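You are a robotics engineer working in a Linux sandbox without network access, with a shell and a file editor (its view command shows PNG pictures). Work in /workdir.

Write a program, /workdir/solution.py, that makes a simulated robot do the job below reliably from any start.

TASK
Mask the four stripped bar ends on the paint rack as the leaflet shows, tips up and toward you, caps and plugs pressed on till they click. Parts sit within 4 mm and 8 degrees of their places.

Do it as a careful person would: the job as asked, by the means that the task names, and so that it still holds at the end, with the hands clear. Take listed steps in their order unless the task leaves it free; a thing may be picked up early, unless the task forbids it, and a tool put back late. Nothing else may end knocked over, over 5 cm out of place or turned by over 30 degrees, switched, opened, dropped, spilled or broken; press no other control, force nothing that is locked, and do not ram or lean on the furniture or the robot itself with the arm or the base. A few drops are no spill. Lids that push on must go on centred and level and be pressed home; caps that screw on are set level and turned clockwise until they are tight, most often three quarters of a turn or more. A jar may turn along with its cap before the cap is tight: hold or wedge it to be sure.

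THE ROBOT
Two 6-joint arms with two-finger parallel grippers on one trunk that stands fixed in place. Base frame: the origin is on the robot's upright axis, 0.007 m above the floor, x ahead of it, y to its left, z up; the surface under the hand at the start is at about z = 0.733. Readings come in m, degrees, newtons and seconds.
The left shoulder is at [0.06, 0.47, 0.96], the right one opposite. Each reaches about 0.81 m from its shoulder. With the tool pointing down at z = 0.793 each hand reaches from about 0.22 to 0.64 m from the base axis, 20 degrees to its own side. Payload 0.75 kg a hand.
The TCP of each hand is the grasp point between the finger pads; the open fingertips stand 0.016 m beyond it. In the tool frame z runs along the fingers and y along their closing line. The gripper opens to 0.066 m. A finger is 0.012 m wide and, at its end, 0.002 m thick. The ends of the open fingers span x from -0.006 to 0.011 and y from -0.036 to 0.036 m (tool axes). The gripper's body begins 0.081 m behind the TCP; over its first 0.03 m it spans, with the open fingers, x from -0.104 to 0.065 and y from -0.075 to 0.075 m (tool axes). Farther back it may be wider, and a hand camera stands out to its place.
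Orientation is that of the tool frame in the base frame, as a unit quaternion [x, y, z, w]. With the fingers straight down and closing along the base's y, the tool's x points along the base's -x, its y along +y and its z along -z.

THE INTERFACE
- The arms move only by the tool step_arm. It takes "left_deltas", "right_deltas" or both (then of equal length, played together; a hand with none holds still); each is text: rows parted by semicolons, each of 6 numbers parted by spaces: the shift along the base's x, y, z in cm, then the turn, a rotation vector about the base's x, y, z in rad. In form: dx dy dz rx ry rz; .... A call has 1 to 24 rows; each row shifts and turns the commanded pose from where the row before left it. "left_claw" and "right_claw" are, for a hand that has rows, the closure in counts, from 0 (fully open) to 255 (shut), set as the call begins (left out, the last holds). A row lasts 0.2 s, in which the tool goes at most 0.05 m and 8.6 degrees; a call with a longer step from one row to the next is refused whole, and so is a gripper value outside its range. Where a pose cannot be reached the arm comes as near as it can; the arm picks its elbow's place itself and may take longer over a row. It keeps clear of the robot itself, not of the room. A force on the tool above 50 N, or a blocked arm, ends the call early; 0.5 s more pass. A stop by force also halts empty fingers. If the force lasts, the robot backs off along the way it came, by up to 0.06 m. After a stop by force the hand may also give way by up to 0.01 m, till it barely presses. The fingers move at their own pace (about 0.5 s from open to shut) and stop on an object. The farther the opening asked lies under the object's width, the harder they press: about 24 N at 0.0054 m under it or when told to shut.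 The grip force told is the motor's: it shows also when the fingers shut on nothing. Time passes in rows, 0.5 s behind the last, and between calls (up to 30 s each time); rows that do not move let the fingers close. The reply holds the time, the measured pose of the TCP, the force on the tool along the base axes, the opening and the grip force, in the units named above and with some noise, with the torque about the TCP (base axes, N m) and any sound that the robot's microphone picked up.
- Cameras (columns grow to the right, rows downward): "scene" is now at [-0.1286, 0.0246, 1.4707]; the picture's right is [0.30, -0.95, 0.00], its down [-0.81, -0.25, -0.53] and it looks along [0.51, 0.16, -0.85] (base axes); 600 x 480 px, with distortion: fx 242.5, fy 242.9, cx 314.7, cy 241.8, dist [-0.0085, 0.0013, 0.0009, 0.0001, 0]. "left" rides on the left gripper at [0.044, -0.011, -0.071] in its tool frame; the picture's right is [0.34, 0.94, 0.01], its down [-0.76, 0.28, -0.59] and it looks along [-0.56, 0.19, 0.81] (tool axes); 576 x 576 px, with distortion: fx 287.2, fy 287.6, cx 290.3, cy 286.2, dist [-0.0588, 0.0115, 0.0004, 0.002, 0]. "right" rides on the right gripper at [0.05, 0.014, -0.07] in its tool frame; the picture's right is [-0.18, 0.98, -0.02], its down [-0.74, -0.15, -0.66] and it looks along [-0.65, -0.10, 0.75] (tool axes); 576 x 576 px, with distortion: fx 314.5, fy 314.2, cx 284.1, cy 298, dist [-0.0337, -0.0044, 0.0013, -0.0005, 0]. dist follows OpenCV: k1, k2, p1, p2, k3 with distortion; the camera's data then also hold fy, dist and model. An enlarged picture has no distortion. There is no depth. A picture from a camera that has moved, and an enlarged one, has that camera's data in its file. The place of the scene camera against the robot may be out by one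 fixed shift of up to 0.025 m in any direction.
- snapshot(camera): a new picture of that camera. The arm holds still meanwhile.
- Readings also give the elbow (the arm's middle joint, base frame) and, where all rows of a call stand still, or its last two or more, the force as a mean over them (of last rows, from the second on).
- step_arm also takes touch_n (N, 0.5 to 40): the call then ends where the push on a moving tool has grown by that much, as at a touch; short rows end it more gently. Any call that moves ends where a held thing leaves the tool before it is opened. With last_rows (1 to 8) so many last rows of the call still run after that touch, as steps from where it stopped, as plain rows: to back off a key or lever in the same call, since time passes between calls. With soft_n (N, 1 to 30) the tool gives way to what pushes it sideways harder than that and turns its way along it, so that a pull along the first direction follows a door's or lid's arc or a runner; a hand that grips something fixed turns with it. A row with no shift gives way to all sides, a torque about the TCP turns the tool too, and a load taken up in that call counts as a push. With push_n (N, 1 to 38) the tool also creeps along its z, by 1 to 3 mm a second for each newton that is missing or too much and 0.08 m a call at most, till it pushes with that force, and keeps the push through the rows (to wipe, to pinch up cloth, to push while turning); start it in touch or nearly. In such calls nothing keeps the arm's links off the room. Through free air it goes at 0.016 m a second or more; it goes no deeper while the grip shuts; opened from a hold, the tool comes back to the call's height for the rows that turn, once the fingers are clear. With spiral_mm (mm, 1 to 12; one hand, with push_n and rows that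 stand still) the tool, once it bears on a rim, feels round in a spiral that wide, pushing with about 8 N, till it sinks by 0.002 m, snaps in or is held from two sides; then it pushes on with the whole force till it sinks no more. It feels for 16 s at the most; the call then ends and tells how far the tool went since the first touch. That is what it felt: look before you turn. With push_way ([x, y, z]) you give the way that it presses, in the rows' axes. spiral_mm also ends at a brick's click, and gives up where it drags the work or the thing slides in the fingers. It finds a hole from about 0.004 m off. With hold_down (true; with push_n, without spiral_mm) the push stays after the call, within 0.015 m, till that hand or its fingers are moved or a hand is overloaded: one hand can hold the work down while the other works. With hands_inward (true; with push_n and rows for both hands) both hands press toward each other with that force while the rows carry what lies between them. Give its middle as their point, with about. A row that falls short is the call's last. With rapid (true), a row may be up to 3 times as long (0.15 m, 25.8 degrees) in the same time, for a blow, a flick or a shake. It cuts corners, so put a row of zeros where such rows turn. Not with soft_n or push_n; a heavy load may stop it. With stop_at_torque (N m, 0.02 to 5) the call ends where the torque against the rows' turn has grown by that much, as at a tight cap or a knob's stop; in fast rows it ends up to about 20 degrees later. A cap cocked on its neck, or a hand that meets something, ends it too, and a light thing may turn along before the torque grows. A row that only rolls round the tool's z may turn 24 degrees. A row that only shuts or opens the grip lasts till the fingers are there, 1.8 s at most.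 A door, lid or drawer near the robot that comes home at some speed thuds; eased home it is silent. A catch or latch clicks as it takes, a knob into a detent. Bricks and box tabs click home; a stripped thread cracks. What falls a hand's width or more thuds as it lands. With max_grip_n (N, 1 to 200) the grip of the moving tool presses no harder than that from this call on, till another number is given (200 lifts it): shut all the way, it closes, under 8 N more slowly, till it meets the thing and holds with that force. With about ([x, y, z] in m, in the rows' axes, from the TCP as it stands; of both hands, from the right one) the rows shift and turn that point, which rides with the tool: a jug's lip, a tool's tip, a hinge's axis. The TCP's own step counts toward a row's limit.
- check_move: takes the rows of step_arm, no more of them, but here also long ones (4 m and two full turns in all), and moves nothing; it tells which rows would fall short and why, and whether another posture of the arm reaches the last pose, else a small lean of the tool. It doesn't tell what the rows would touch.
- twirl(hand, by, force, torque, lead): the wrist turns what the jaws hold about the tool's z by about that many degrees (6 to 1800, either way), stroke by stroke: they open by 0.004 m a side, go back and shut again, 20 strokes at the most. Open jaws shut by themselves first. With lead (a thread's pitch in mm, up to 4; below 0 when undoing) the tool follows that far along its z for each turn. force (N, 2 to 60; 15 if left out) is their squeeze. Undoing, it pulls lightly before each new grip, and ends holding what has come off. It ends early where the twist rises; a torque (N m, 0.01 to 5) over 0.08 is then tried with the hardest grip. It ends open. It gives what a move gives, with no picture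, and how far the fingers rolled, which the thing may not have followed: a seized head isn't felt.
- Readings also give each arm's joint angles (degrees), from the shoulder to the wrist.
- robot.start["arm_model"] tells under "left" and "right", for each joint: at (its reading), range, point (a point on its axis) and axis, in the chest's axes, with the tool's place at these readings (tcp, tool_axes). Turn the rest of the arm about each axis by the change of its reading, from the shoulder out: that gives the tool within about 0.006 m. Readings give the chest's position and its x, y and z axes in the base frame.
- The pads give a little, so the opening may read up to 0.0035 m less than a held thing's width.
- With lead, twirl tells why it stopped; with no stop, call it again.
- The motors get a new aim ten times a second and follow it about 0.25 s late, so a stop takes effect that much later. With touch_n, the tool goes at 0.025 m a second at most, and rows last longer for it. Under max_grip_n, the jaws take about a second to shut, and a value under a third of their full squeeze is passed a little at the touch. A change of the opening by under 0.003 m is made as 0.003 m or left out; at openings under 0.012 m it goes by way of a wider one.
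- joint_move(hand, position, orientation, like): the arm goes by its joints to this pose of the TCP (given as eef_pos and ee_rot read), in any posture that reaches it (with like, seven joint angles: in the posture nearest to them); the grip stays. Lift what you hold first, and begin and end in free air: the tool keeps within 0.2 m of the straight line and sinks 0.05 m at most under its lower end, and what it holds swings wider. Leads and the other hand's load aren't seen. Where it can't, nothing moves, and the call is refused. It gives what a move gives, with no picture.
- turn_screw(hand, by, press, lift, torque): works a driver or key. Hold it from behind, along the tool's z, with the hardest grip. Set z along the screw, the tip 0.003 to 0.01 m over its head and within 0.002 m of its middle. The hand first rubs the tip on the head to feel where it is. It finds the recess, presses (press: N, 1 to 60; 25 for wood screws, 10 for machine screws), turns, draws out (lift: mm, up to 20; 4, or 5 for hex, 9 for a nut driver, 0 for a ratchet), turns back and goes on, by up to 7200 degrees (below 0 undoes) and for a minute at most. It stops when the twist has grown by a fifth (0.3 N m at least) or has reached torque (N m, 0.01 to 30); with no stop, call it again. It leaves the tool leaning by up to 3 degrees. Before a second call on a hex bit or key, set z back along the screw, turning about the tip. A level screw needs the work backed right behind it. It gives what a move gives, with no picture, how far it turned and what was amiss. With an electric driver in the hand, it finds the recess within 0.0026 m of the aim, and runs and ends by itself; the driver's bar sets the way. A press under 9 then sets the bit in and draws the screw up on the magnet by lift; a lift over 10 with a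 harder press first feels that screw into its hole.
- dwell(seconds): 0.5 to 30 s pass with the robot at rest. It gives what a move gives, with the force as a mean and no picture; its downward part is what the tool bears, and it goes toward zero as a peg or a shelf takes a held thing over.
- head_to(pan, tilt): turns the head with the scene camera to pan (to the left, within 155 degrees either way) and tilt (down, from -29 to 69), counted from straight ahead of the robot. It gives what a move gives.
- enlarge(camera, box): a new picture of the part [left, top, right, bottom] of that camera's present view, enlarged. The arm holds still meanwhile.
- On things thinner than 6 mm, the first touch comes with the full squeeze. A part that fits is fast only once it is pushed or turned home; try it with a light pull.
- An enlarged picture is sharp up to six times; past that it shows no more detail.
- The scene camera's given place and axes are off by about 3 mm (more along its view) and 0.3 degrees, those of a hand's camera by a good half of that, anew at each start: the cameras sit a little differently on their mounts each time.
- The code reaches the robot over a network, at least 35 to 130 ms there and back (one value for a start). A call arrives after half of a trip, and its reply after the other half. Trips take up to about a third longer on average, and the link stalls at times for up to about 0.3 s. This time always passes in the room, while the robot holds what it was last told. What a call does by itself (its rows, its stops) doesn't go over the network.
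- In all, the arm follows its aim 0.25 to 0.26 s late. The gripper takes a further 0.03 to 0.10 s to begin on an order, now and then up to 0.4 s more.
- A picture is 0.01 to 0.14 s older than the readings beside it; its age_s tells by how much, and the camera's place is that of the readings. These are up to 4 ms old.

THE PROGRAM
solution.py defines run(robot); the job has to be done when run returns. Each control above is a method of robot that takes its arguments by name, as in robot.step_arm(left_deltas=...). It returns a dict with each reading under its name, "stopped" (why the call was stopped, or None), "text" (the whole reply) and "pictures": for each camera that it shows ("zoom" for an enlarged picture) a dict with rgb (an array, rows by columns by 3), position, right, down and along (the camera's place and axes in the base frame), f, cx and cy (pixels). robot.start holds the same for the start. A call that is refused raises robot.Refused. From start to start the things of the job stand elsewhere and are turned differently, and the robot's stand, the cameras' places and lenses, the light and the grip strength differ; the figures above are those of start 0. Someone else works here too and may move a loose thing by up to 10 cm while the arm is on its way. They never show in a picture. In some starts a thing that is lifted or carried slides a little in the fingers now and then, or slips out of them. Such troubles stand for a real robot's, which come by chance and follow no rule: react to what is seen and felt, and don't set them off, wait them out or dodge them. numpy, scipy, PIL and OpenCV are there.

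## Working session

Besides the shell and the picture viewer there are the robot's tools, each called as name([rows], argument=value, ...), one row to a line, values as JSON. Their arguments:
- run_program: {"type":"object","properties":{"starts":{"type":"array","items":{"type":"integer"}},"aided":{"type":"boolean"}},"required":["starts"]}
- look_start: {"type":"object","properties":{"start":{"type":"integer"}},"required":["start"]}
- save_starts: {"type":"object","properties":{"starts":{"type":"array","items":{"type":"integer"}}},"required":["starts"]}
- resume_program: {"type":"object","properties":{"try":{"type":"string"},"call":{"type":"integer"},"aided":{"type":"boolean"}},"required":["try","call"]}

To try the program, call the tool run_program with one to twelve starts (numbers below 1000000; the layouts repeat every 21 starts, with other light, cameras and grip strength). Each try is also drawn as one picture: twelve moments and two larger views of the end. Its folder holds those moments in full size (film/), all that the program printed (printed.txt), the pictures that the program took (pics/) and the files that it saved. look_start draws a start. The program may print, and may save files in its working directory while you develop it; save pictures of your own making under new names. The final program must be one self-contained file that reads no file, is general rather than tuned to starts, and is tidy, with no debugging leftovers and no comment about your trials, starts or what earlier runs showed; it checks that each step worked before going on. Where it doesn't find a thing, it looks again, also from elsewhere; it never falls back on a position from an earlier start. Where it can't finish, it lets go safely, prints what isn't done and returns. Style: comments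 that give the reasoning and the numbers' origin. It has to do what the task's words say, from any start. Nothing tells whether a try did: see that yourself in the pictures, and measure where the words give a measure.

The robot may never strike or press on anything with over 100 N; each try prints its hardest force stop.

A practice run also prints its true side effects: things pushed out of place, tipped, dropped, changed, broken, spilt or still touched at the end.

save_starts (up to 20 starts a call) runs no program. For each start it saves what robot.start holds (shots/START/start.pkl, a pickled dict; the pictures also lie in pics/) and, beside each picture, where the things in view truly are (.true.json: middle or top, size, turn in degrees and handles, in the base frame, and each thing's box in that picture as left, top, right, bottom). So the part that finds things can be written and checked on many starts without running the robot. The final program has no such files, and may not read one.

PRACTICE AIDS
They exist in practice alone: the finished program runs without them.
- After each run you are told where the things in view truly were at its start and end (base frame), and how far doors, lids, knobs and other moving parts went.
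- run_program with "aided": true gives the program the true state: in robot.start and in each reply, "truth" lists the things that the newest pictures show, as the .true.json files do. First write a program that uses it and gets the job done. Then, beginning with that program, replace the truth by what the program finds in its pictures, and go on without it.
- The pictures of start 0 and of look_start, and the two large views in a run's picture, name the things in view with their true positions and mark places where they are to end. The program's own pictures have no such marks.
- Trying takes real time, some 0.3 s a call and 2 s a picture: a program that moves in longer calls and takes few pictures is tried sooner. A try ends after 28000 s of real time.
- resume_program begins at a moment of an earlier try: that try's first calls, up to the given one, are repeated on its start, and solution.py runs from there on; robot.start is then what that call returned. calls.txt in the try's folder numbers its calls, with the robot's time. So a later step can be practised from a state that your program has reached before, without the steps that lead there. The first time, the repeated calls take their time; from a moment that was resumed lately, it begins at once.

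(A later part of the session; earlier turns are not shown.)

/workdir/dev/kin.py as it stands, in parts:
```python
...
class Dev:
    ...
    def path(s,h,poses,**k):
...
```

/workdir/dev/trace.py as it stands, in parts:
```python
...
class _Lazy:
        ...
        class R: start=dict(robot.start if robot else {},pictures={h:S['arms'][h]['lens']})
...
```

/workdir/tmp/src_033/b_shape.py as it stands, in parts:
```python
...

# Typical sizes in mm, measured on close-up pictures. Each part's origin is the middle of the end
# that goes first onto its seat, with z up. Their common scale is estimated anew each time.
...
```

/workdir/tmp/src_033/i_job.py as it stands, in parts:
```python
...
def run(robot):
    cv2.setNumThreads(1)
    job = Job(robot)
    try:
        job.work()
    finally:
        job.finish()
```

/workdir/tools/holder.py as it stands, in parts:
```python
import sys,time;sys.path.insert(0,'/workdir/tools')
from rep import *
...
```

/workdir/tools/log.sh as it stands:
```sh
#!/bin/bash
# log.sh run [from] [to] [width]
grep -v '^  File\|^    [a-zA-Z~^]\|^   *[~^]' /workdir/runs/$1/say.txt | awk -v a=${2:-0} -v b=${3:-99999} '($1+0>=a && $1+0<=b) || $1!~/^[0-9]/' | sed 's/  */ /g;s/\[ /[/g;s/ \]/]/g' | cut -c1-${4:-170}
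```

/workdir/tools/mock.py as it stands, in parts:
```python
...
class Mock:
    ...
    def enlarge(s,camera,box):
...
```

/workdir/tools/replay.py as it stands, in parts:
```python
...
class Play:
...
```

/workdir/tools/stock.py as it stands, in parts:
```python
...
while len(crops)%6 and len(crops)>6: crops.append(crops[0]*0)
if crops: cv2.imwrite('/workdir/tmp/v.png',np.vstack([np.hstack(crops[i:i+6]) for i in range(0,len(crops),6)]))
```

```bash
cd /workdir && cat > tools/raw.py <<'E'
# raw.py cols scale run:N[:o] ... -> tmp/v.png  (picture taken by call N; :o = overlay)
import sys,cv2,numpy as np;sys.path.insert(0,'/workdir/tools')
from replay import Play
ims=[]
for a in sys.argv[3:]:
    run,n,*o=a.split(':');R=Play(run);n=int(n)
    while R.L[n-1][0]!='enlarge': n+=1
    R.n=n-1;im=cv2.imread('/workdir/runs/%s/o%04d.jpg'%(run,n)) if o else (255*(R.enlarge()['pictures']['zoom']['rgb'][:,:,::-1]/255.)**.75).astype(np.uint8)
    s=int(576*float(sys.argv[2]));im=cv2.resize(im,(s,s),interpolation=cv2.INTER_AREA);cv2.putText(im,'%s:%d'%(run[9:],n),(4,14),0,.5,(0,255,255));ims.append(im)
c=int(sys.argv[1]);ims+=[0*ims[0]]*(-len(ims)%c);cv2.imwrite('/workdir/tmp/v.png',np.vstack([np.hstack(ims[i:i+c]) for i in range(0,len(ims),c)]))
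E
python tools/raw.py 4 .6 033_start241:724 033_start241:731 033_start241:738 033_start241:703 033_start247:510 033_start247:517 033_start247:524 033_start247:600; cat src/b_shape.py | sed -n 60,160p
```

```text
        top = [(x, y, height) for x in steps(-half_x, half_x, 2) for y in steps(-half_y, half_y, 2)]
        self.skin = np.vstack([self.skin, np.array(top) * MM])
        return self

    def hides(self, eye, points):
        """Which points this shape hides from the eye (all in the shape's frame)."""
        start, axis = self.tubes[:, :3], self.tubes[:, 3:6]
        length, outer, inner = self.tubes[:, 6:].T
        ray = eye - points
        along = points @ axis.T - (start * axis).sum(1)
        rate = ray @ axis.T + 1e-12
        a = (ray * ray).sum(1)[:, None] - rate ** 2 + 1e-12
        b = (points * ray).sum(1)[:, None] - ray @ start.T - along * rate
        c = ((points[:, None] - start) ** 2).sum(2) - along ** 2
        nearest, miss = -b / a, c - b * b / a
        in_wall = np.sqrt(np.maximum(outer ** 2 - miss, 0) / a)
        in_bore = np.sqrt(np.maximum(inner ** 2 - miss, 0) / a)
        ends = -along / rate, (length - along) / rate
        enter = np.maximum(np.maximum(np.minimum(*ends), nearest - in_wall), 0)
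        leave = np.minimum(np.minimum(np.maximum(*ends), nearest + in_wall), 1)
        hidden = ((enter < leave) & ((enter < nearest - in_bore) | (leave > nearest + in_bore))).any(1)
        for planes in self.blocks:
            hidden |= behind_hull(planes, eye, points)
        return hidden

    def edge_points(self, eye):
        points, tangents, radius = self.edges[:, :3], self.edges[:, 3:6], self.edges[:, 6:]
        toward = eye - points
        toward -= tangents * (toward * tangents).sum(1, keepdims=True)
        cos = np.minimum(radius / np.linalg.norm(toward, axis=1, keepdims=True), 1)
        toward = unit(toward)
        return points + radius * (cos * toward + np.sqrt(1 - cos ** 2) * np.cross(tangents, toward))

    def outline(self, eye):
        """Points and tangents of the edges that show from the eye."""
        points = self.edge_points(eye)
        shown = ~self.hides(eye, points)
        return points[shown], self.edges[shown, 3:6]


# Typical sizes in mm, measured on close-up pictures. Each part's origin is the middle of the end
# that goes first onto its seat, with z up. Their common scale is estimated anew each time.
BOARDS = {"rack": (31.1, 122.2, 15.5), "holder": (17.6, 88.2, 14.0)}  # half depth, half width, height
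PIN_PITCH, PIN_HEIGHT = 60.8, 26.3
SHOULDER, SPINDLE_HEIGHT, COLLAR_HEIGHT, RING_HEIGHT = 28.8, 70.3, 8.55, 22.8
CAP_HEIGHT, CAP_DEPTH, PLUG_HEIGHT, STEM, PLUG_PITCH = 15.7, 8.3, 26.4, 10.7, 45.1
TUBE_RADIUS, TUBE_HEIGHT, BEND_START, BEND_RADIUS, BEND, TIP_LENGTH = 10.8, 11.6, 68.5, 39.0, 40 * DEG, 25.0
HOLE_FLOOR = 4.8  # a plug in its holder stands this high over the table
TIP_AXIS = np.array([np.cos(BEND), 0, np.sin(BEND)])
ORDER = ("spindle", "collar", "bar", "cap", "plug")  # the leaflet's steps 2 to 6
CLICKING = ("cap", "plug")
# How far each kind slides along its seat from first touch to home.
TRAVEL = {"spindle": PIN_HEIGHT - 1.5, "collar": SPINDLE_HEIGHT - SHOULDER, "cap": CAP_DEPTH, "plug": STEM,
          "bar": SPINDLE_HEIGHT - SHOULDER - COLLAR_HEIGHT}


def on_bend(angle):
    return np.array([BEND_START + BEND_RADIUS * np.sin(angle), 0, TUBE_HEIGHT + BEND_RADIUS * (1 - np.cos(angle))])


def pin_foot(number):
    return np.array([0, (number - 1.5) * PIN_PITCH, BOARDS["rack"][2]])


def make_shapes():
    spindle = Shape().circles((13.6, 0), (13.6, SHOULDER), (10.55, SHOULDER), (10.55, 68.2), (8.8, SPINDLE_HEIGHT))
    spindle.tube(0, SHOULDER, 13.6).tube(SHOULDER, 68.2, 10.55).tube(67, SPINDLE_HEIGHT, 8.8, outline=False)

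    collar = Shape().circles((16, .2), (16, 8.35), (11.9, COLLAR_HEIGHT), (11, 7.6), (11, .95), (11.9, 0))
    collar.tube(.2, 8.35, 16, 11.9).tube(.95, 7.6, 16, 11, outline=False)

    cap = Shape().circles((11.7, 0), (16.05, 0), (16.05, 13.6), (14.6, CAP_HEIGHT))
    cap.tube(0, 13.6, 16.05, 11.7).tube(CAP_DEPTH, CAP_HEIGHT, 14.6, outline=False)

    plug = Shape(2).circles((6.2, 0), (8.2, 1.9), (8.2, STEM), (10.85, STEM), (10.85, 24.9), (9.4, PLUG_HEIGHT))
    plug.tube(1.9, STEM, 8.2).tube(STEM, 24.9, 10.85)
    plug.tube(0, 3, 6.2, outline=False).tube(24, PLUG_HEIGHT, 9.4, outline=False)

    bar = Shape(3).circles((16, 0), (16, RING_HEIGHT), (10.95, RING_HEIGHT), (10.95, 0))
    bar.tube(0, RING_HEIGHT, 16, 10.95).tube(14, BEND_START, TUBE_RADIUS, origin=TUBE_HEIGHT * EZ, axis=EX)
    bar.tube(3, RING_HEIGHT - 3, 5.5, origin=-18 * EX, outline=False)  # the clamp's ears
    bend = [on_bend(angle) for angle in np.linspace(0, BEND, 5)]
    for a, b in zip(bend, bend[1:]):
        bar.tube(0, np.linalg.norm(b - a), TUBE_RADIUS, origin=a, axis=unit(b - a))
    bar.tube(0, TIP_LENGTH, TUBE_RADIUS, origin=bend[-1], axis=TIP_AXIS)
    bar.spacing = 1.6  # the mouth is what a plug is aimed by
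    bar.circles((TUBE_RADIUS, TIP_LENGTH), (8.55, TIP_LENGTH), origin=bend[-1], axis=TIP_AXIS)

    rack = Shape(7).block(*BOARDS["rack"])
    rack.spacing = 2.5
    for number in range(4):
        rack.tube(0, PIN_HEIGHT - 1.5, 3.9, origin=pin_foot(number))
        rack.circles((3.9, PIN_HEIGHT - 1.5), (2.4, PIN_HEIGHT), origin=pin_foot(number))

    holder = Shape(5).block(*BOARDS["holder"])
    return dict(spindle=spindle, collar=collar, bar=bar, cap=cap, plug=plug, rack=rack, holder=holder)


SHAPES = make_shapes()
```

View /workdir/tmp/v.png

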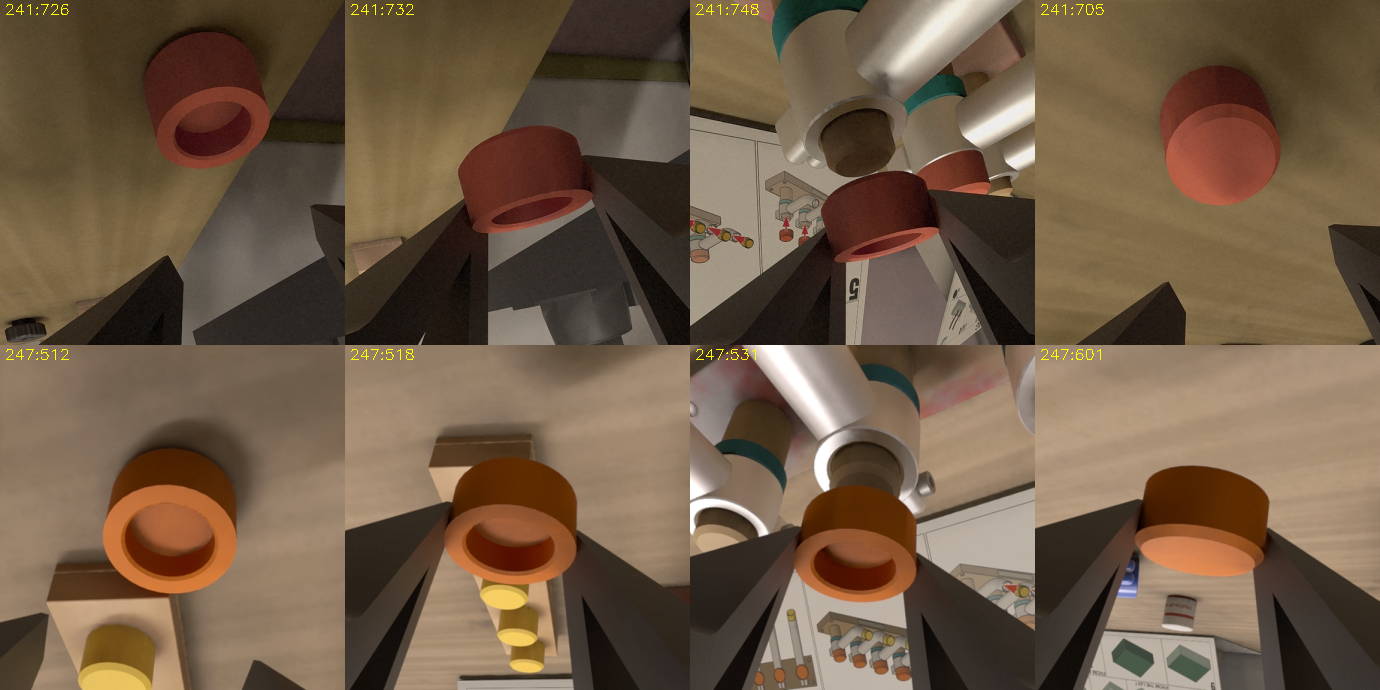

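```bash
cd /workdir && tools/log.sh 033_start241 300 316 200 | grep -v "travel"; tools/log.sh 033_start241 390 409 200 | grep -v "travel"; python tools/raw.py 4 .6 033_start241:304:o 033_start241:308:o 033_start241:401:o 033_start241:520:o
```

```text
 305 490.8 slide 6.7/0.9 6.1/1.3 4.7/2.2* 4.5/2.2* 3.6/2.6* 3.7/2.5* 2.9/2.6* 1.9/1.4* 1.1/1.3* 1.2/1.0*
 307 493.9 line [0.6149 -0.0039 0.8751] [0.7 -0.6 2.1] [0.2 -0.1 0.] F [-1.3 0.8 -7.1] w 5.1/0.1
 308 493.9 see left spindle0:89/1 collar2:77/2 spindle3:81/0 wob [0.5 -0.4 0.] [-0. -0.1 -0.]
 308 493.9 sight collar3 None None
 308 493.9 MISHAP the collar doesn't show on its seat
 308 493.9 free_hands
 308 493.9 take_stock
 308 493.9 overview
 316 500.5 see scene holder3:96/0 cap3:86/1 cap0:84/1 plug2:73/1 rack2:95/0 cap1:80/0 plug1:74/1 cap2:81/0 plug0:74/2 plug3:72/1 collar2:87/1 collar1:88/1 collar0:90/1 spindle1:81/0 spindle0:85/0 spin
 316 500.5 sight collar3 q 0.92 #2/83 [9.1 -6.1 -30.8] [-10.7 -11.3 -0.6]
 316 500.5 search_by_hand ..
 316 500.5 take_stock
 316 500.5 overview
 390 644.5 see left rack2:97/0 collar2:77/2 collar3:80/2 bar2:59/5 spindle0:84/4 collar0:65/2 spindle3:82/4 spindle1:76/1 wob [0.7 -0.4 -0.] [0.5 -0. 0.2]
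 390 644.5 sight bar0 q 0.81 #57/69 [0.3 -0.3 -0.2] [-0.8 -0.1 0.1]
 390 644.5 held bar0 [49.3 -11.4 30.] [0.6 0.2 0.1] w 19.9
 397 654.7 slide 16.6/1.3 10.7/0.7 6.1/0.3 5.4/0.5 1.5/0.1* 1.1/0.1* 0.8/0.6*
 399 657.0 grip 31.3 F [-12.6 6.2 5.5] w 30.8/0.0
 400 659.5 line [0.5506 0.0098 0.8611] [1.8 0.8 0.1] [0.2 -0.5 0.3] F [14.7 -7.8 -10.6] w 31.2/0.7
 401 659.5 see left bar2:64/8 collar2:76/4 collar0:84/4 bar3:43/6 MISS spindle0,spindle1,spindle3 wob [0.2 -0.6 -0.2] [0.5 -0. 0.2]
 401 659.5 sight bar0 None None
 401 659.5 MISHAP the bar doesn't show on its seat
 401 659.5 free_hands
 401 659.5 take_stock
 401 659.5 overview
 402 665.4 !! None ['heard: thud']
 409 668.4 see scene holder3:96/0 rack2:97/1 cap3:88/1 cap0:82/0 cap2:81/0 cap1:76/1 plug3:74/1 plug1:74/1 plug0:74/1 plug2:73/1 collar1:87/1 collar2:88/0 collar0:89/1 spindle0:85/0 spindle1:82/0 bar3
 409 668.4 sight collar3 None None
 409 668.4 sight bar0 None None
 409 668.4 sight bar0 None None
 409 668.4 sight bar0 None None
 409 668.4 sight bar0 None None
 409 668.4 sight collar3 None None
 409 668.4 sight collar3 q 0.52 #151/180 [92. 5.3 -31.] [-121.8 -7. -126.6]
 409 668.4 sight bar0 q 0.57 #90/180 [-99.9 -147.3 -61.8] [-89.9 3.8 -5.5]
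 409 668.4 sight bar0 None None
 409 668.4 sight bar0 q 0.48 #106/180 [276.9 -622.8 -77.2] [-69.8 -65.3 76.7]
 409 668.4 sight bar0 None None
 409 668.4 sight bar0 None None
 409 668.4 sight bar0 None None
 409 668.4 sight bar0 q 0.64 #1769/2160 [-96.8 -145.8 -58.] [-91.6 4. -6.4]
 409 668.4 sight bar0 q 0.50 #555/2160 [79.2 104.4 -5.6] [41.4 -35. -93.3]
 409 668.4 search_by_hand ..
```

View /workdir/tmp/v.png

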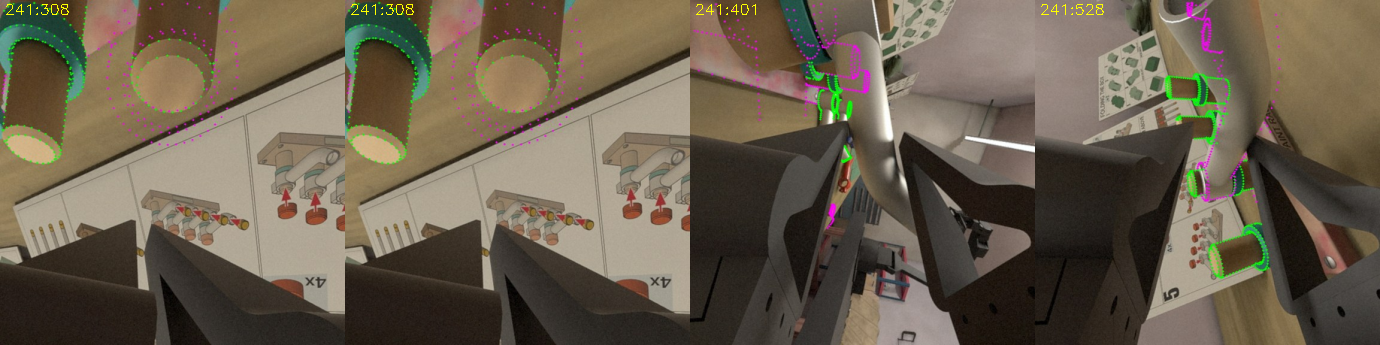

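```bash
cd /workdir && for r in 245 246; do echo == $r; grep -E "!! [^FN]|MISHAP [^i]|PLAN \(plug|remount|reseat|square|put_away|sweep" runs/033_start$r/say.txt | grep -v TIGHT | sed 's/  */ /g' | cut -c1-118 | head -26; done
```

```text
== 245
 99 187.1 !! DROP spindle3 0.2243207365986956 [0.45 0.178 0.791]
 238 400.4 !! DROP collar0 0.21052939336876147 [ 0.565 -0.006 0.813]
 325 542.4 !! DROP cap1 0.16797984928516826 [0.471 0.08 0.781]
 387 642.7 !! DROP bar2 0.0 [0.583 0.278 0.799]
 672 1075.7 PLAN (plug3,carry(right 1.3 pitch 16 from [ 0.529 -0.104 0.744] to [ 0.527 -0.012 0.824]),0) cpu 0.3
 684 1098.2 !! DROP plug3 0.19293036252544687 [ 0.52 -0.035 0.859]
 693 1105.7 PLAN (plug0,carry(right 1.6 pitch 32 from [ 0.62 -0.096 0.744] to [0.515 0.05 0.823]),1) cpu 7.8
 720 1156.5 PLAN (plug1,carry(right 3.5 pitch 24 from [ 0.575 -0.1 0.744] to [0.504 0.11 0.822]),2) cpu 8.1
 754 1215.3 PLAN (plug2,carry(right 3.9 pitch 40 from [ 0.666 -0.092 0.744] to [ 0.527 -0.011 0.822]),0) cpu 7.7
 783 1268.4 PLAN (plug3,none,None) cpu 13.4
 791 1308.6 PLAN (plug3,none,None) cpu 13.5
 797 1308.6 PLAN (plug3,none,None) cpu 13.4
 803 1308.6 PLAN (plug3,none,None) cpu 13.2
 809 1308.6 PLAN (plug3,none,None) cpu 13.3
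 815 1308.6 PLAN (plug3,none,None) cpu 14.1
 821 1308.6 PLAN (plug3,none,None) cpu 13.5
 827 1308.6 PLAN (plug3,none,None) cpu 14.1
== 246
 63 124.5 !! DROP spindle3 0.2160217793034321 [0.437 0.131 0.799]
 226 380.5 !! DROP collar0 0.14858642216244672 [ 0.489 -0.068 0.804]
 291 476.7 MISHAP the right arm was out of reach
 337 553.9 !! DROP bar2 0.3401182499980945 [0.553 0.131 0.844]
 562 890.6 !! DROP cap2 0.0 [0.316 0.116 0.782]
 613 964.6 MISHAP the cap isn't where it was
 656 1023.1 !! stopped in row 3 (right hand): the force on the tool passed its limit at 50 N (the readings are from af
 665 1030.9 PLAN (plug2,carry(right 1.2 pitch 8 from [ 0.34 -0.093 0.744] to [0.472 0.015 0.819]),2) cpu 0.3
 689 1066.6 PLAN (plug1,carry(right 1.2 pitch 8 from [ 0.349 -0.135 0.744] to [ 0.478 -0.045 0.819]),1) cpu 0.2
 721 1115.0 PLAN (plug0,carry(right 1.2 pitch 8 from [ 0.359 -0.177 0.744] to [ 0.485 -0.104 0.819]),0) cpu 0.1
 751 1159.0 PLAN (plug3,carry(left 1.3 pitch 16 from [ 0.33 -0.051 0.744] to [0.466 0.072 0.819]),3) cpu 0.1
 760 1178.3 !! DROP plug3 0.0 [ 0.331 -0.053 0.789]
 769 1185.9 PLAN (plug3,carry(left 3.5 pitch 72 from [ 0.358 -0.014 0.749] to [0.466 0.072 0.819]),3) cpu 1.4
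 776 1206.8 MISHAP the fingers met something on their way down
 784 1216.2 PLAN (plug3,carry(left 4.5 pitch 72 from [ 0.357 -0.014 0.75 ] to [0.466 0.072 0.819]),3) cpu 2.0
 792 1239.0 MISHAP the fingers met something on their way down
 800 1248.6 PLAN (plug3,carry(left 2.6 pitch -56 from [ 0.354 -0.012 0.755] to [0.466 0.072 0.819]),3) cpu 1.2
 802 1257.1 MISHAP the plug isn't where it was
 809 1262.6 PLAN (plug3,carry(left 3.6 pitch -72 from [ 0.357 -0.013 0.75 ] to [0.466 0.072 0.819]),3) cpu 1.4
 815 1279.4 MISHAP the fingers met something on their way down
 822 1284.6 PLAN (plug3,carry(left 5.7 pitch 72 from [ 0.357 -0.008 0.749] to [0.465 0.072 0.819]),3) cpu 2.2
 829 1306.5 MISHAP the fingers met something on their way down
 837 1315.9 PLAN (plug3,carry(left 5.1 pitch 90 from [ 0.357 -0.007 0.75 ] to [0.33 0.25 0.75]),None) cpu 15.5
 845 1351.8 MISHAP the fingers met something on their way down
 853 1361.2 PLAN (plug3,carry(left 4.4 pitch -72 from [ 0.356 -0.005 0.75 ] to [0.465 0.072 0.819]),3) cpu 1.7
 860 1379.3 MISHAP the fingers met something on their way down
```

```bash
cd /workdir && cat src/g_plan.py
```

```text
# ---------------------------------------------------------------- planning

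class Clutter:
    """All that is on the table besides the job's things, as an upper bound on its height."""
    CELL = 4  # mm

    def __init__(self, world, picture):
        view = TopView(world, picture)
        size = (view.SIZE[1] // self.CELL, view.SIZE[0] // self.CELL)
        light = np.log(cv2.resize(view.rgb, size, interpolation=cv2.INTER_AREA) + 8.0)
        covered = cv2.erode(cv2.resize(view.covered, size), np.ones((3, 3))) > 0
        # Most of the middle is bare table. Shadows dim it, but hardly change its tint.
        light -= np.median(light[35:110, 60:-60].reshape(-1, 3), 0)
        brightness = light.mean(2)
        bare = (np.linalg.norm(light - brightness[..., None], axis=2) < .1) & (brightness > -.8) & (brightness < .5)
        ours = np.zeros(bare.shape, np.uint8)
        for thing in world.known():
            pixels = view.pixels(world.skin(thing.shape, world.pose(thing))) / self.CELL
            ours[tuple(np.clip(pixels, 0, np.subtract(size, 1)).astype(int).T[::-1])] = 1
        bare = np.uint8(bare & covered) | cv2.dilate(ours, np.ones((7, 7)))
        self.bare = cv2.morphologyEx(cv2.morphologyEx(bare, cv2.MORPH_CLOSE, np.ones((3, 3))),
                                     cv2.MORPH_OPEN, np.ones((3, 3)))
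        # Nothing stands before the table's near edge. Elsewhere a thing can be only as tall
        # as the column over its place shows no bare table behind it.
        taken = np.uint8((self.bare == 0) & (np.maximum.accumulate(self.bare, 0) > 0) & covered)
        nadir = (view.eye[:2] - view.CORNER)[::-1] / MM / self.CELL
        column, self.height = taken.copy(), np.zeros(bare.shape, np.float32)
        for height in np.arange(.01, .3, .01):
            self.height[column > 0] = height
            zoom = view.magnification(height)
            column &= cv2.warpAffine(taken, np.c_[np.eye(2) * zoom, nadir * (1 - zoom)], size,
                                     flags=cv2.INTER_NEAREST | cv2.WARP_INVERSE_MAP, borderValue=1)
        self.height = cv2.dilate(self.height, np.ones((5, 5)))

    def cells(self, points):
        cells = (points[:, :2] - TopView.CORNER) / MM / self.CELL
        return tuple(np.clip(cells, 0, np.subtract(self.bare.shape, 1)).astype(int).T)


def hull_points(corners, spacing):
    """Points about that far apart all over the convex hull of the corners."""
    points = []
    for a, b, c in corners[ConvexHull(corners).simplices]:
        u, v = np.meshgrid(*(steps(0, 1, spacing / 2 / np.linalg.norm(edge)) for edge in (b - a, c - a)))
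        inside = u + v <= 1
        points.append(a + np.outer(u[inside], b - a) + np.outer(v[inside], c - a))
    points = np.vstack([corners] + points)
    return points[np.unique(np.round(points / spacing), axis=0, return_index=True)[1]]


def box_points(box, spacing):
    return hull_points(np.array([(x, y, z) for x in box[0] for y in box[1] for z in box[2]]), spacing)


FINGER_POINTS = hull_points(FINGER_CORNERS, 7 * MM)
BODY_POINTS = np.vstack([box_points(box, 14 * MM) for box in HAND_BOXES])
CAMERA_POINTS = box_points(MM * np.array([(-16, 15), (-11, 11), (-24, 4)]), 8 * MM)  # round its lens


def body_points(world, side):
    return np.vstack([BODY_POINTS, CAMERA_POINTS + world.mounts[side][:3, 3]])


def finger_points(opening):
    finger = FINGER_POINTS + EY * opening / 2
    return np.vstack([finger, finger * [1, -1, 1]])


# For each kind, in mm: the width where it is gripped, and the heights between which the fingertips stay.
WIDTH = {"spindle": 21.1, "collar": 6.0, "bar": 21.6, "cap": 32.1, "plug": 21.7}
GRIP_BAND = {"spindle": (38, 62), "collar": (3.3, 5.3), "cap": (4, 12), "plug": (STEM + 3, 23)}
PAD = np.array([3.5, 0, 10]) * MM  # the middle of the pads' ends in the tool frame
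TIP_CORNERS = np.array([[-2.5, 0, 15.7], [10, 0, 15.7]]) * MM
PLAY = 5 * MM                      # each open finger's distance from the part
HOVER = 45 * MM                    # the fingers are clear of any part this far back from its grip

# Ways to have the fingers at a part: its poses in the tool frame (n x 4 x 4), their costs and openings.
Ways = namedtuple("Ways", "held costs openings")


def tool_turn(pitch, spin=0, roll=0):
    return rot(EX * roll * DEG) @ rot(EZ * spin * DEG) @ rot(EY * (180 - pitch) * DEG)


def round_grasps(kind, scale):
    """The pads close across the body, and the tool leans by a pitch about their line.

    The rack lies beyond the reach of an upright tool, so parts are taken at the lean they go on
    with. The steep pitches are for parts that lie on their side or their top.
    """
    low, high = np.array(GRIP_BAND[kind]) * scale * MM
    # A shallow grip helps where room is short. The shallowest reaches over the rack to what is right behind it.
    for pitch, shallow in [*product(range(-56, 57, 8), (0, 1)), *product(range(28, 57, 4), (1.6,))]:
        R = tool_turn(pitch)
        height = low + shallow * .45 * (high - low) - ((TIP_CORNERS - PAD) @ R[2]).min()
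        grip, cost = np.array([shallow * pitch / 24 * MM, 0, height]), .6 * (pitch / 45) ** 2 + shallow ** 2
        # At a pitch of -24 the camera looks along the part, which then hides its seat and shows no tilt.
        cost += {"spindle": 0, "collar": 1.5, "cap": 4, "plug": 10.5}[kind] * max(1 - abs(pitch + 24) / 26, 0) ** 2
        if kind == "collar":
            # The rubber ring is taken by its wall, to stay round. Only a fingertip's lower corner reaches it.
            back = (R @ [6 * MM * np.clip(pitch / 45, -1, 1), 0, 5.7 * MM])[0]
            yield from ((grip + (-back, wall * scale * MM, 0), R, cost) for wall in (-13, 13))
        else:
            yield grip, R, cost
    for pitch, sign in product((72, 90, 108, 124, 132), () if kind == "collar" else (1, -1)):
        R = tool_turn(pitch * sign)
        yield EZ * (high - ((TIP_CORNERS - PAD) @ R[2]).max() if pitch > 120 else (low + high) / 2), R, 1


def bar_grasps(scale):
    """The pads close across the level tube, best at the centre of gravity, 50 mm from the ring's axis.

    The rolls past 45 degrees are for a bar end that lies on its side or its back.
    """
    upright = product((36, 50, 62), (0, 180), range(-32, 33, 8), range(-48, 49, 8))
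    fallen = product((50,), (0, 180), (-150, -120, -90, -75, -64, -57, 57, 64, 75, 90, 120, 150), range(-40, 41, 20))
    for x, spin, roll, pitch in [*upright, *fallen]:
        R, up = tool_turn(pitch, spin, roll), rot(EX * roll * DEG)[:, 2]
        sky = rot(EX * round(roll / 90) * 90 * DEG)[:, 2]
        # The lower fingertip has to clear the table, and both have to reach past the tube's middle.
        height, play = (TUBE_HEIGHT, PLAY) if sky[2] > .5 else (13.3, PLAY / 2)
        lowest = (height * scale * MM + ((TIP_CORNERS - PAD) @ R.T @ sky).min()
                  - abs(R[:, 1] @ sky) * (TUBE_RADIUS * scale * MM + play + 2 * MM))
        rise = max(0, 3 * MM - lowest) / (up @ sky)
        past = -((TIP_CORNERS - PAD) @ R.T @ up).min() - rise
        if past > 2 * MM:
            # Leaning over the bar's tip, the camera looks into its mouth and misses the ring and the spindle.
            blind = (max(pitch - 16, 0) / 9) ** 2 if spin else 0
            cost = (.4 * (np.arccos(min(up @ sky, 1)) / (20 * DEG)) ** 2 + .5 * (pitch / 45) ** 2 + blind
                    + .6 * (x != 50) + max(0, 2 - past / (2.5 * MM)))
            yield np.array([x, 0, TUBE_HEIGHT]) * scale * MM + up * rise, R, cost


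def grasps(kind, scale):
    grips, turns, costs = zip(*(bar_grasps(scale) if kind == "bar" else round_grasps(kind, scale)))
    held = [inverse(frame(grip - R @ PAD, R)) for grip, R in zip(grips, turns)]
    # Each grasp comes twice: where room is short the fingers open just over half as far.
    openings = WIDTH[kind] * scale * MM + 2 * PLAY * np.repeat([1, .55], len(held))
    return Ways(np.array(held + held), np.r_[costs, np.add(costs, 2.5)], openings)


# For pressing, in mm: the height of the top, and the radius at which the fingertips bear on it.
PRESSED_TOP = {"cap": (CAP_HEIGHT, 0), "collar": (COLLAR_HEIGHT, 14.2)}


def presses(kind, scale):
    """The fingertips' outer corners bear on the middle of a cap, or on two points of a collar's rim."""
    height, radius = np.array(PRESSED_TOP[kind]) * scale * MM
    pitches, angles = np.array(list(product(range(16, 57, 8), np.arange(15, 166, 15) * DEG if radius else [0]))).T
    held = [inverse(frame([radius * np.cos(angle), 0, height] - R @ TIP_CORNERS[1], R))
            for R, angle in zip(map(tool_turn, pitches), angles)]
    return Ways(np.array(held), (pitches / 35) ** 2, np.maximum(2 * radius * np.sin(angles) - 2 * MM, 6 * MM))


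def press_stroke(world, thing):
    """The level poses that stand for a mounted cap or collar at the start and end of a press, and its top's slope.

    The first has its rim at the high side's place. The last is centred, and lower than the part's middle.
    """
    height, radius = np.array(PRESSED_TOP[thing.kind]) * world.scale * MM
    seat = world.seat(thing.kind, thing.seat)
    local = inverse(seat) @ world.pose(thing)
    top, uphill = apply(local, EZ * height), -local[:3, 2] * [1, 1, 0]
    first = top + radius * (unit(EZ - local[:3, 2] * local[2, 2]) - unit(uphill)) - EZ * height
    last = EZ * (top[2] - height - 3 * MM) if radius else np.r_[first[:2], min(first[2] - MM, 0)]
    return seat @ frame(first), seat @ frame(last), seat[:3, :3] @ uphill


def posture_cost(q, spare=1):
    """Keeps away from a stretched elbow and a straight wrist, where small moves go badly."""
    elbow, wrist = q[..., 2] / DEG, abs(q[..., 4]) / DEG
    cost = ((np.maximum(60 - elbow, 0) / 18) ** 2 + (np.maximum(elbow - 140, 0) / 15) ** 2
            + (np.maximum(30 - wrist, 0) / 15) ** 2 + .1 * q[..., 3] ** 2 + .05 * q[..., 5] ** 2)
    margin = spare * np.array([8, 1, 8, 8, 8, 8]) * DEG
    fine = ((q > JOINT_LOW + margin) & (q < JOINT_HIGH - margin)).all(-1) & (elbow > 22 + 6 * spare) & (wrist > 5 + 5 * spare)
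    return np.where(fine, cost, np.inf)


class Room:
    """What the hand has to keep clear of: the table, the clutter, the things and the parts planned as (kind, seat)."""

    def __init__(self, world, clutter, without=(), planned=()):
        self.world, self.clutter = world, clutter
        bodies = [(thing.shape, world.pose(thing)) for thing in world.known() if thing not in without and not thing.hand]
        bodies += [(SHAPES[kind], world.seat(kind, number)) for kind, number in planned]
        self.points = np.vstack([world.skin(shape, pose) for shape, pose in bodies])
        self.tree = cKDTree(self.points, balanced_tree=False, compact_nodes=True)
        self.top = self.points[:, 2].max()

    def gaps(self, points):
        """Each point's distance from the table and the things, up to 25 mm."""
        gaps = np.minimum(points[:, 2] - self.world.table, .025)
        low = points[:, 2] < self.top + .025
        gaps[low] = np.minimum(gaps[low], self.tree.query(points[low], distance_upper_bound=.025)[0])
        return gaps

    def in_clutter(self, points):
        """How deep the points reach under the clutter's greatest possible height."""
        height = self.clutter.height[self.clutter.cells(points)]
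        return (height - (points[:, 2] - self.world.table))[height > 0].max(initial=0)

    def hand_cost(self, side, tool, opening, way_out):
        """What it costs to have the open hand there and along its way out."""
        hand = np.vstack([finger_points(opening), body_points(self.world, side)])
        tips = np.tile(hand[:, 2] > -25 * MM, 3)
        points = np.vstack([apply(tool, hand) + way_out * part for part in (0, .35, 1)])
        gaps = self.gaps(points)
        # The fingertips are placed to about 1 mm; the rest is known and modelled less well.
        tip_gap, other_gap, depth = gaps[tips].min() - 1.2 * MM, gaps[~tips].min() - 4 * MM, self.in_clutter(points)
        if min(tip_gap, other_gap) < 0:
            return np.inf
        return np.exp(-tip_gap / (1.5 * MM)) + 3 * np.exp(-other_gap / (4 * MM)) + (depth > 0) * (3 + depth / .01)


def way_up(tools):
    """From a grip to where the hand hovers: as straight up as it can while the part is between the pads."""
    closing = tools[..., :3, 1]
    return unit(EZ - closing * closing[..., 2:]) * HOVER


def way_off(world, kind, seat):
    """From a seat back to where the part hangs 18 mm clear of it."""
    return seat[:3, 2] * (TRAVEL[kind] * world.scale + 18) * MM


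def let_go_at(world, kind):
    """How far short of home a part is let go. A collar has a finger in it, and slides down by itself."""
    return (TRAVEL[kind] * world.scale - 2.6) * MM if kind == "collar" else 0


class Station:
    """All the ways in which one arm could be at a part in one pose: costs per way and spin.

    The clearance of a way is worked out only when it looks the best one.
    """
    GUESS = .5  # what the clearance costs where there is fair room

    def __init__(self, room, side, planner, pose, way_out):
        self.room, self.side, self.openings = room, side, planner.ways.openings
        self.poses = pose @ planner.spins
        self.tools = self.poses @ np.linalg.inv(planner.ways.held)[:, None]
        self.ways_out = way_up(self.tools) if way_out is None else way_out + np.zeros(self.tools.shape[:2] + (3,))
        back = self.tools.copy()
        back[..., :3, 3] += self.ways_out
        q = arm_joints(side, self.tools)
        q_back = arm_joints(side, back, q[..., 3])
        self.cost = (posture_cost(q) + posture_cost(q_back)) / 2 + self.GUESS
        # The wrist must not swing through its straight position on the way, nor the tool point upward.
        self.cost[(abs(q - q_back).max(-1) > 50 * DEG) | (q[..., 4] * q_back[..., 4] < 0) | (back[..., 2, 2] > 0)] = np.inf
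        if planner.kind == "plug" and way_out is not None:
            # Only with level fingers does the camera see a tube's mouth past the neighbouring tubes.
            self.cost += (self.tools[..., 2, 1] / .2) ** 4
        self.checked = ~np.isfinite(self.cost)

    def check(self, way):
        """Work out the clearance of this way's best spin; False if that was done before."""
        entry = way, self.cost[way].argmin()
        if self.checked[entry]:
            return False
        cost = self.room.hand_cost(self.side, self.tools[entry], self.openings[way], self.ways_out[entry])
        self.cost[entry] += max(cost - self.GUESS, 0)
        self.checked[entry] = True
        return True

    def favour(self, middle, uphill):
        """Make the ways cheaper the higher they have a fingertip on a sloping top: by 3 for each mm."""
        along = (self.tools[..., :3, :3] @ TIP_CORNERS[1] + self.tools[..., :3, 3] - middle) @ uphill
        self.cost -= (along + abs(self.tools[..., :3, 1] @ uphill) * self.openings[:, None] / 2) * 3 / MM

    def pose(self, way):
        return self.poses[self.cost[way].argmin()]


# One carry: the part's pose in the tool, and its poses (with the spin that suits the arm) at both ends.
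Carry = namedtuple("Carry", "cost side held opening start end", defaults=5 * [None])
NO_CARRY = Carry(np.inf)


class Planner:
    """Finds carries for the parts of one kind."""

    def __init__(self, world, kind, ways, sides=SIDES):
        self.kind, self.ways, self.sides = kind, ways, sides
        self.spins = np.array([frame(R=rot(EZ * spin * DEG)) for spin in ([0] if kind == "bar" else range(0, 360, 6))])
        own, self.costs = cKDTree(SHAPES[kind].skin * world.scale), []
        for side in sides:  # the gripper's body and camera have to stay 6 mm from the part itself
            gaps = [own.query(apply(inverse(held), body_points(world, side)), distance_upper_bound=6 * MM)[0].min()
                    for held in ways.held]
            self.costs.append(np.where(np.isfinite(gaps), np.inf, ways.costs))

    def shun(self, carry):
        """A carry has failed, so the ways within 10 degrees of its own become dearer."""
        like = np.sum(self.ways.held[:, :3, :3] * carry.held[:3, :3], (1, 2)) > 1 + 2 * np.cos(10 * DEG)
        self.costs[self.sides.index(carry.side)] += like

    def stations(self, room, pose, way_out=None):
        return [Station(room, side, self, pose, way_out) for side in self.sides]

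    def seat_stations(self, room, number):
        world = room.world
        seat = world.seat(self.kind, number)
        # The last 2 mm of a collar's way are left out, as its inner finger comes close over the spindle.
        early = seat[:3, 2] * (let_go_at(world, self.kind) + 2.1 * MM * (self.kind == "collar"))
        return self.stations(room, shifted(seat, early), way_off(world, self.kind, seat) - early)

    def totals(self, *stops):
        return np.array([costs + sum(station.cost.min(1) for station in stations)
                         for costs, *stations in zip(self.costs, *stops)])

    def carry(self, *stops):
        """The cheapest arm and way that serve one or two stops, each given by its stations."""
        while True:
            totals = self.totals(*stops)
            arm, way = np.unravel_index(totals.argmin(), totals.shape)
            if not np.isfinite(totals[arm, way]):
                return NO_CARRY
            if not any(stop[arm].check(way) for stop in stops):
                return Carry(totals[arm, way], self.sides[arm], self.ways.held[way], self.ways.openings[way],
                             stops[0][arm].pose(way), stops[-1][arm].pose(way))

    def spots(self, room, poses):
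        """Free places on the table for these resting poses, as (cost of the crowding, stations)."""
        world, clutter = room.world, room.clutter
        free = clutter.bare.copy()
        free[clutter.cells(room.points)] = 0
        space = cv2.distanceTransform(free, cv2.DIST_L2, 5) * clutter.CELL * MM
        places = np.array(list(product(np.arange(.25, .56, .01), np.arange(-.42, .43, .01), [world.table])))
        for pose in poses:
            footprint = world.skin(SHAPES[self.kind], pose)[::25]
            gaps = space[clutter.cells((places[:, None] + footprint).reshape(-1, 3))].reshape(len(places), -1).min(1)
            while gaps.max() > .012:  # the roomiest place, then the roomiest that is well away from it
                place = places[gaps.argmax()]
                yield 3 * np.exp(-gaps.max() / .025), self.stations(room, shifted(pose, place))
                gaps[np.linalg.norm(places - place, axis=1) < .025 * len(poses) ** .5] = 0

    def to_table(self, room, poses, starts=None, ends=None):
        """The best carry from `starts` to a free spot. Its cost includes that of going on to `ends`."""
        starts, ends = ([stations] if stations else [] for stations in (starts, ends))
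        hopes = [(crowding + self.totals(*starts, spot).min() + self.totals(spot, *ends).min(), crowding, spot)
                 for crowding, spot in self.spots(room, poses)]
        best = NO_CARRY
        for tried, (hope, crowding, spot) in enumerate(sorted(hopes, key=lambda entry: entry[0])):
            if hope >= best.cost or tried >= (15 if best.side else 60):
                break
            first = self.carry(*starts, spot)
            cost = first.cost + crowding + (self.carry(spot, *ends).cost if first.side else 0)
            if cost < best.cost:
                best = first._replace(cost=cost)
        return best


def upright_poses(kind):
    return [standing(kind, np.zeros(3), yaw * DEG) for yaw in (range(90, 271, 30) if kind == "bar" else [0])]


def halfway_poses(world, part):
    """How a part can be left if the hand can't turn it upright at once.

    A round one is laid on its side. A bar end, let go a little tilted and raised, rocks onto its ring.
    """
    kind, side = part.kind, np.sign(world.pose(part)[2, 1])
    poses = [pose for down in ON_SIDE[kind] if down[1] * side <= 0 for pose in lying(world, kind, np.zeros(3), down, 45)]
    tilted = [shifted(pose, EZ * 9 * MM) @ frame(R=rot(EX * 16 * side * DEG)) for pose in upright_poses(kind)]
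    return [tilted, poses] if kind == "bar" else [poses]


class Schedule:
    """Decides which part goes where next."""
    DETOUR = 2.0  # what setting a part down and taking it anew costs beyond the two carries

    def __init__(self, world, clutter):
        self.world, self.clutter = world, clutter
        self.planners = {kind: Planner(world, kind, grasps(kind, world.scale)) for kind in ORDER}

    def room(self, without=(), done=()):
        """The room without some things, and with all seats of some kinds filled."""
        return Room(self.world, self.clutter, without, [(kind, n) for kind in done for n in self.world.open_seats(kind)])

    def relay(self, part, starts, ends):
        """The best carry to a free spot from which the part can go on, or else be turned further."""
        world, planner, room = self.world, self.planners[part.kind], self.room([part], ORDER)
        up, upright = world.pose(part)[2, 2], upright_poses(part.kind)

        def choices():
            yield upright, ends
            halfway = [poses for poses in halfway_poses(world, part) if poses and up < .9]
            yield from ((poses, onward) for poses in halfway for onward in (ends, None)
                        if onward or poses[0][2, 2] > up + .3)
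            spot = planner.to_table(room, [upright, *halfway][-2]) if halfway else NO_CARRY
            if spot.side:  # it stays on its side, but comes to lie better for the next turn
                yield halfway[-1], planner.stations(room, spot.end)

        carries = (planner.to_table(room, poses, starts, onward) for poses, onward in choices())
        return next((carry for carry in carries if carry.side), NO_CARRY)

    def sweep(self, part):
        """The "carry" by which shut fingertips push a part that no grasp reaches about 3 cm into the open."""
        world, planner, pose = self.world, self.planners[part.kind], self.world.pose(part)
        room, around, skin = self.room(), self.room([part]), world.skin(part.shape, pose)[::3]
        pusher, middle, ways = Planner(world, "cap", presses("cap", world.scale)), skin.mean(0), []
        for way in (rot(EZ * angle * DEG)[:, 0] for angle in range(0, 360, 20)):
            gaps = [around.tree.query(skin + way * length)[0].min() for length in steps(0, .03, .005)]
            if min(gaps) > min(gaps[0], 5 * MM) - MM:
                cost = planner.carry(planner.stations(around, shifted(pose, way * .03))).cost
                ways.append((min(cost, 12) - min(gaps[-1], .025) / .005 + way[0], way))
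        for (_, way), depth, spare in product(sorted(ways, key=lambda entry: entry[0]), (.6, .35, .18), (.009, .02)):
            # The fingertips start behind the part, as if they were on top of a cap there.
            path = skin[abs((skin - middle) @ np.cross(EZ, way)) < 7 * MM]
            back = ((path - middle) @ way).min()
            heights = path[(path - middle) @ way < back + .012, 2]
            start = np.r_[(middle + way * (back - spare))[:2], heights.max() - depth * np.ptp(heights)]
            push = pusher.carry(pusher.stations(room, frame(start - EZ * CAP_HEIGHT * world.scale * MM)))
            if push.side:
                tool, stroke = push.start @ inverse(push.held), way * (spare + .025)
                if around.hand_cost(push.side, shifted(tool, stroke), push.opening, EZ * HOVER) < 3:
                    return push._replace(held=inverse(tool) @ pose, start=pose, end=shifted(pose, stroke))
        raise Mishap("no hand can get at a %s" % part.kind)

    def rescue(self, kind):
        """A part that those of this kind will shut in once they are mounted, and its carry to a free spot."""
        world, stage = self.world, ORDER.index(kind)
        coming = self.room(world.known(), [kind])
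        for later, planner in list(self.planners.items())[stage:]:
            gone = [thing for other in ORDER[:ORDER.index(later) + 1] for thing in world.loose(other)]
            then = self.room(gone, [kind])
            parts = sorted(world.loose(later), key=lambda part: world.pose(part)[1, 3])
            for part, number in zip(parts, world.open_seats(later)):
                cost = planner.carry(planner.stations(then, world.pose(part))).cost
                if kind == "bar" != later:  # the bar ends will overhang the table
                    column = world.skin(part.shape, world.pose(part))[::9, None] + np.outer(steps(.02, .1, .01), EZ)
                    cost += 5 * (coming.gaps(column.reshape(-1, 3)).min() < 12 * MM)
                if cost > 3.5 and (later != kind or len(parts) > 1):
                    starts = planner.stations(self.room([part]), world.pose(part))
                    if planner.carry(starts).cost < cost - 1.5:
                        yield part, starts, number

    def next_carry(self, kind):
        """The part to move next, its carry (if there is one), and the seat that it goes to (None: to the table)."""
        world, planner, hurry = self.world, self.planners[kind], {}
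        for part, starts, number in self.rescue(kind):
            hurry[part] = 10
            if part.kind != kind:
                room = self.room([part], ORDER[:ORDER.index(part.kind)])
                carry = self.relay(part, starts, self.planners[part.kind].seat_stations(room, number))
                if carry.side:
                    return part, carry, None
        parts, numbers = world.loose(kind), world.open_seats(kind)
        room = self.room()
        starts = {part: planner.stations(self.room([part]), world.pose(part)) for part in parts}
        ends = {number: planner.seat_stations(room, number) for number in numbers}
        for number in numbers:  # a seat that its neighbours will crowd comes first
            last = Room(world, self.clutter, parts, [(kind, other) for other in numbers if other != number])
            hurry[number] = (min(planner.carry(planner.seat_stations(last, number)).cost, 20)
                             - min(planner.carry(ends[number]).cost, 20))
        direct = {(part, number): planner.carry(starts[part], ends[number]) for part in parts for number in numbers}
        pairs = min((list(zip(parts, order)) for order in permutations(numbers)),
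                    key=lambda pairs: sum(min(direct[pair].cost, 9) for pair in pairs))
        pairs.sort(key=lambda pair: .1 * min(direct[pair].cost, 9) - hurry.get(pair[0], 0) - hurry[pair[1]])
        for part, number in dict.fromkeys(pairs + list(direct)):
            carry = direct[part, number]
            if carry.cost > 6:
                relay = self.relay(part, starts[part], ends[number])
                if relay.cost + self.DETOUR < carry.cost:
                    return part, relay, None
            if carry.side:
                return part, carry, number
        return parts[0], NO_CARRY, None


def raised(side, q, lift):
    """The joints that put the tool this much higher, drawn in where the arm would get too straight."""
    tool = shifted(arm_pose(side, q)[0], EZ * lift)
    wrist = tool[:3, 3] - HAND * tool[:3, 2] - SHOULDERS[side]
    reach = max(.58, np.linalg.norm(wrist - EZ * lift))
    beyond = max(0, np.hypot(*wrist[:2]) - np.sqrt(reach ** 2 - wrist[2] ** 2))
    return arm_joints(side, shifted(tool, -beyond * unit(wrist * [1, 1, 0])), q[3])


def joint_line(a, b):
    """Rows from a to b (without a), each at most about 4 cm at the tool and 7 degrees in a joint."""
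    n = int(max(abs(b - a)[:3].max() * .6 / .04, abs(b - a).max() / (7 * DEG))) + 1
    return list(np.linspace(a, b, n + 1)[1:])


def route(room, side, start, goal, hand):
    """Joint rows from start to goal that arch over all in the way; hand holds its points and its load's."""
    def rows_through(corners):
        return np.array(corners[:1] + [q for a, b in zip(corners, corners[1:]) for q in joint_line(a, b)])

    def gap_at(rows):
        points = np.vstack([apply(arm_pose(side, q)[0], hand) for q in rows])
        return room.gaps(points).min() - room.in_clutter(points)

    def roomiest(choices, wanted):
        """The first of these lists of corners whose path keeps the wanted gap, or else the one that comes nearest."""
        best = -np.inf, choices[0]
        for corners in choices:
            if best[0] < wanted and ((corners > JOINT_LOW) & (corners < JOINT_HIGH)).all():
                rows = rows_through(corners)
                gap = gap_at(np.vstack(np.linspace(rows[:-1], rows[1:], 4)[1:]))
                best = max(best, (gap, corners), key=lambda entry: entry[0])
        return best[1]

    def way_out(q):
        """Where something hangs over the hand, it first backs out along the tool, or level, or toward the robot."""
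        tool = arm_pose(side, q)[0]
        backs = [arm_joints(side, shifted(tool, -length * unit(way)), q[3])
                 for length in (.03, .06) for way in (tool[:3, 2], tool[:3, 2] * [1, 1, 0], EX)]
        choices = [[q]] + [[q, back] for back in backs if np.isfinite(back).all()]
        return roomiest([corners + [raised(side, corners[-1], .06)] for corners in choices],
                        min(.012, gap_at([q]) - 2 * MM))[:-1]

    first, last = way_out(start), way_out(goal)[::-1]
    heights = [arm_pose(side, q)[0][2, 3] for q in (first[-1], last[0])]
    arches = [[raised(side, q, level - height) for q, height in zip((first[-1], last[0]), heights) if level > height + .005]
              for level in [min(heights), *(max(heights) + np.arange(0, .16, .03))]]
    corners = roomiest([first + arch + last for arch in arches], min(.02, gap_at([start, goal]) - 2 * MM))
    return eased(rows_through(corners))[1:]
```

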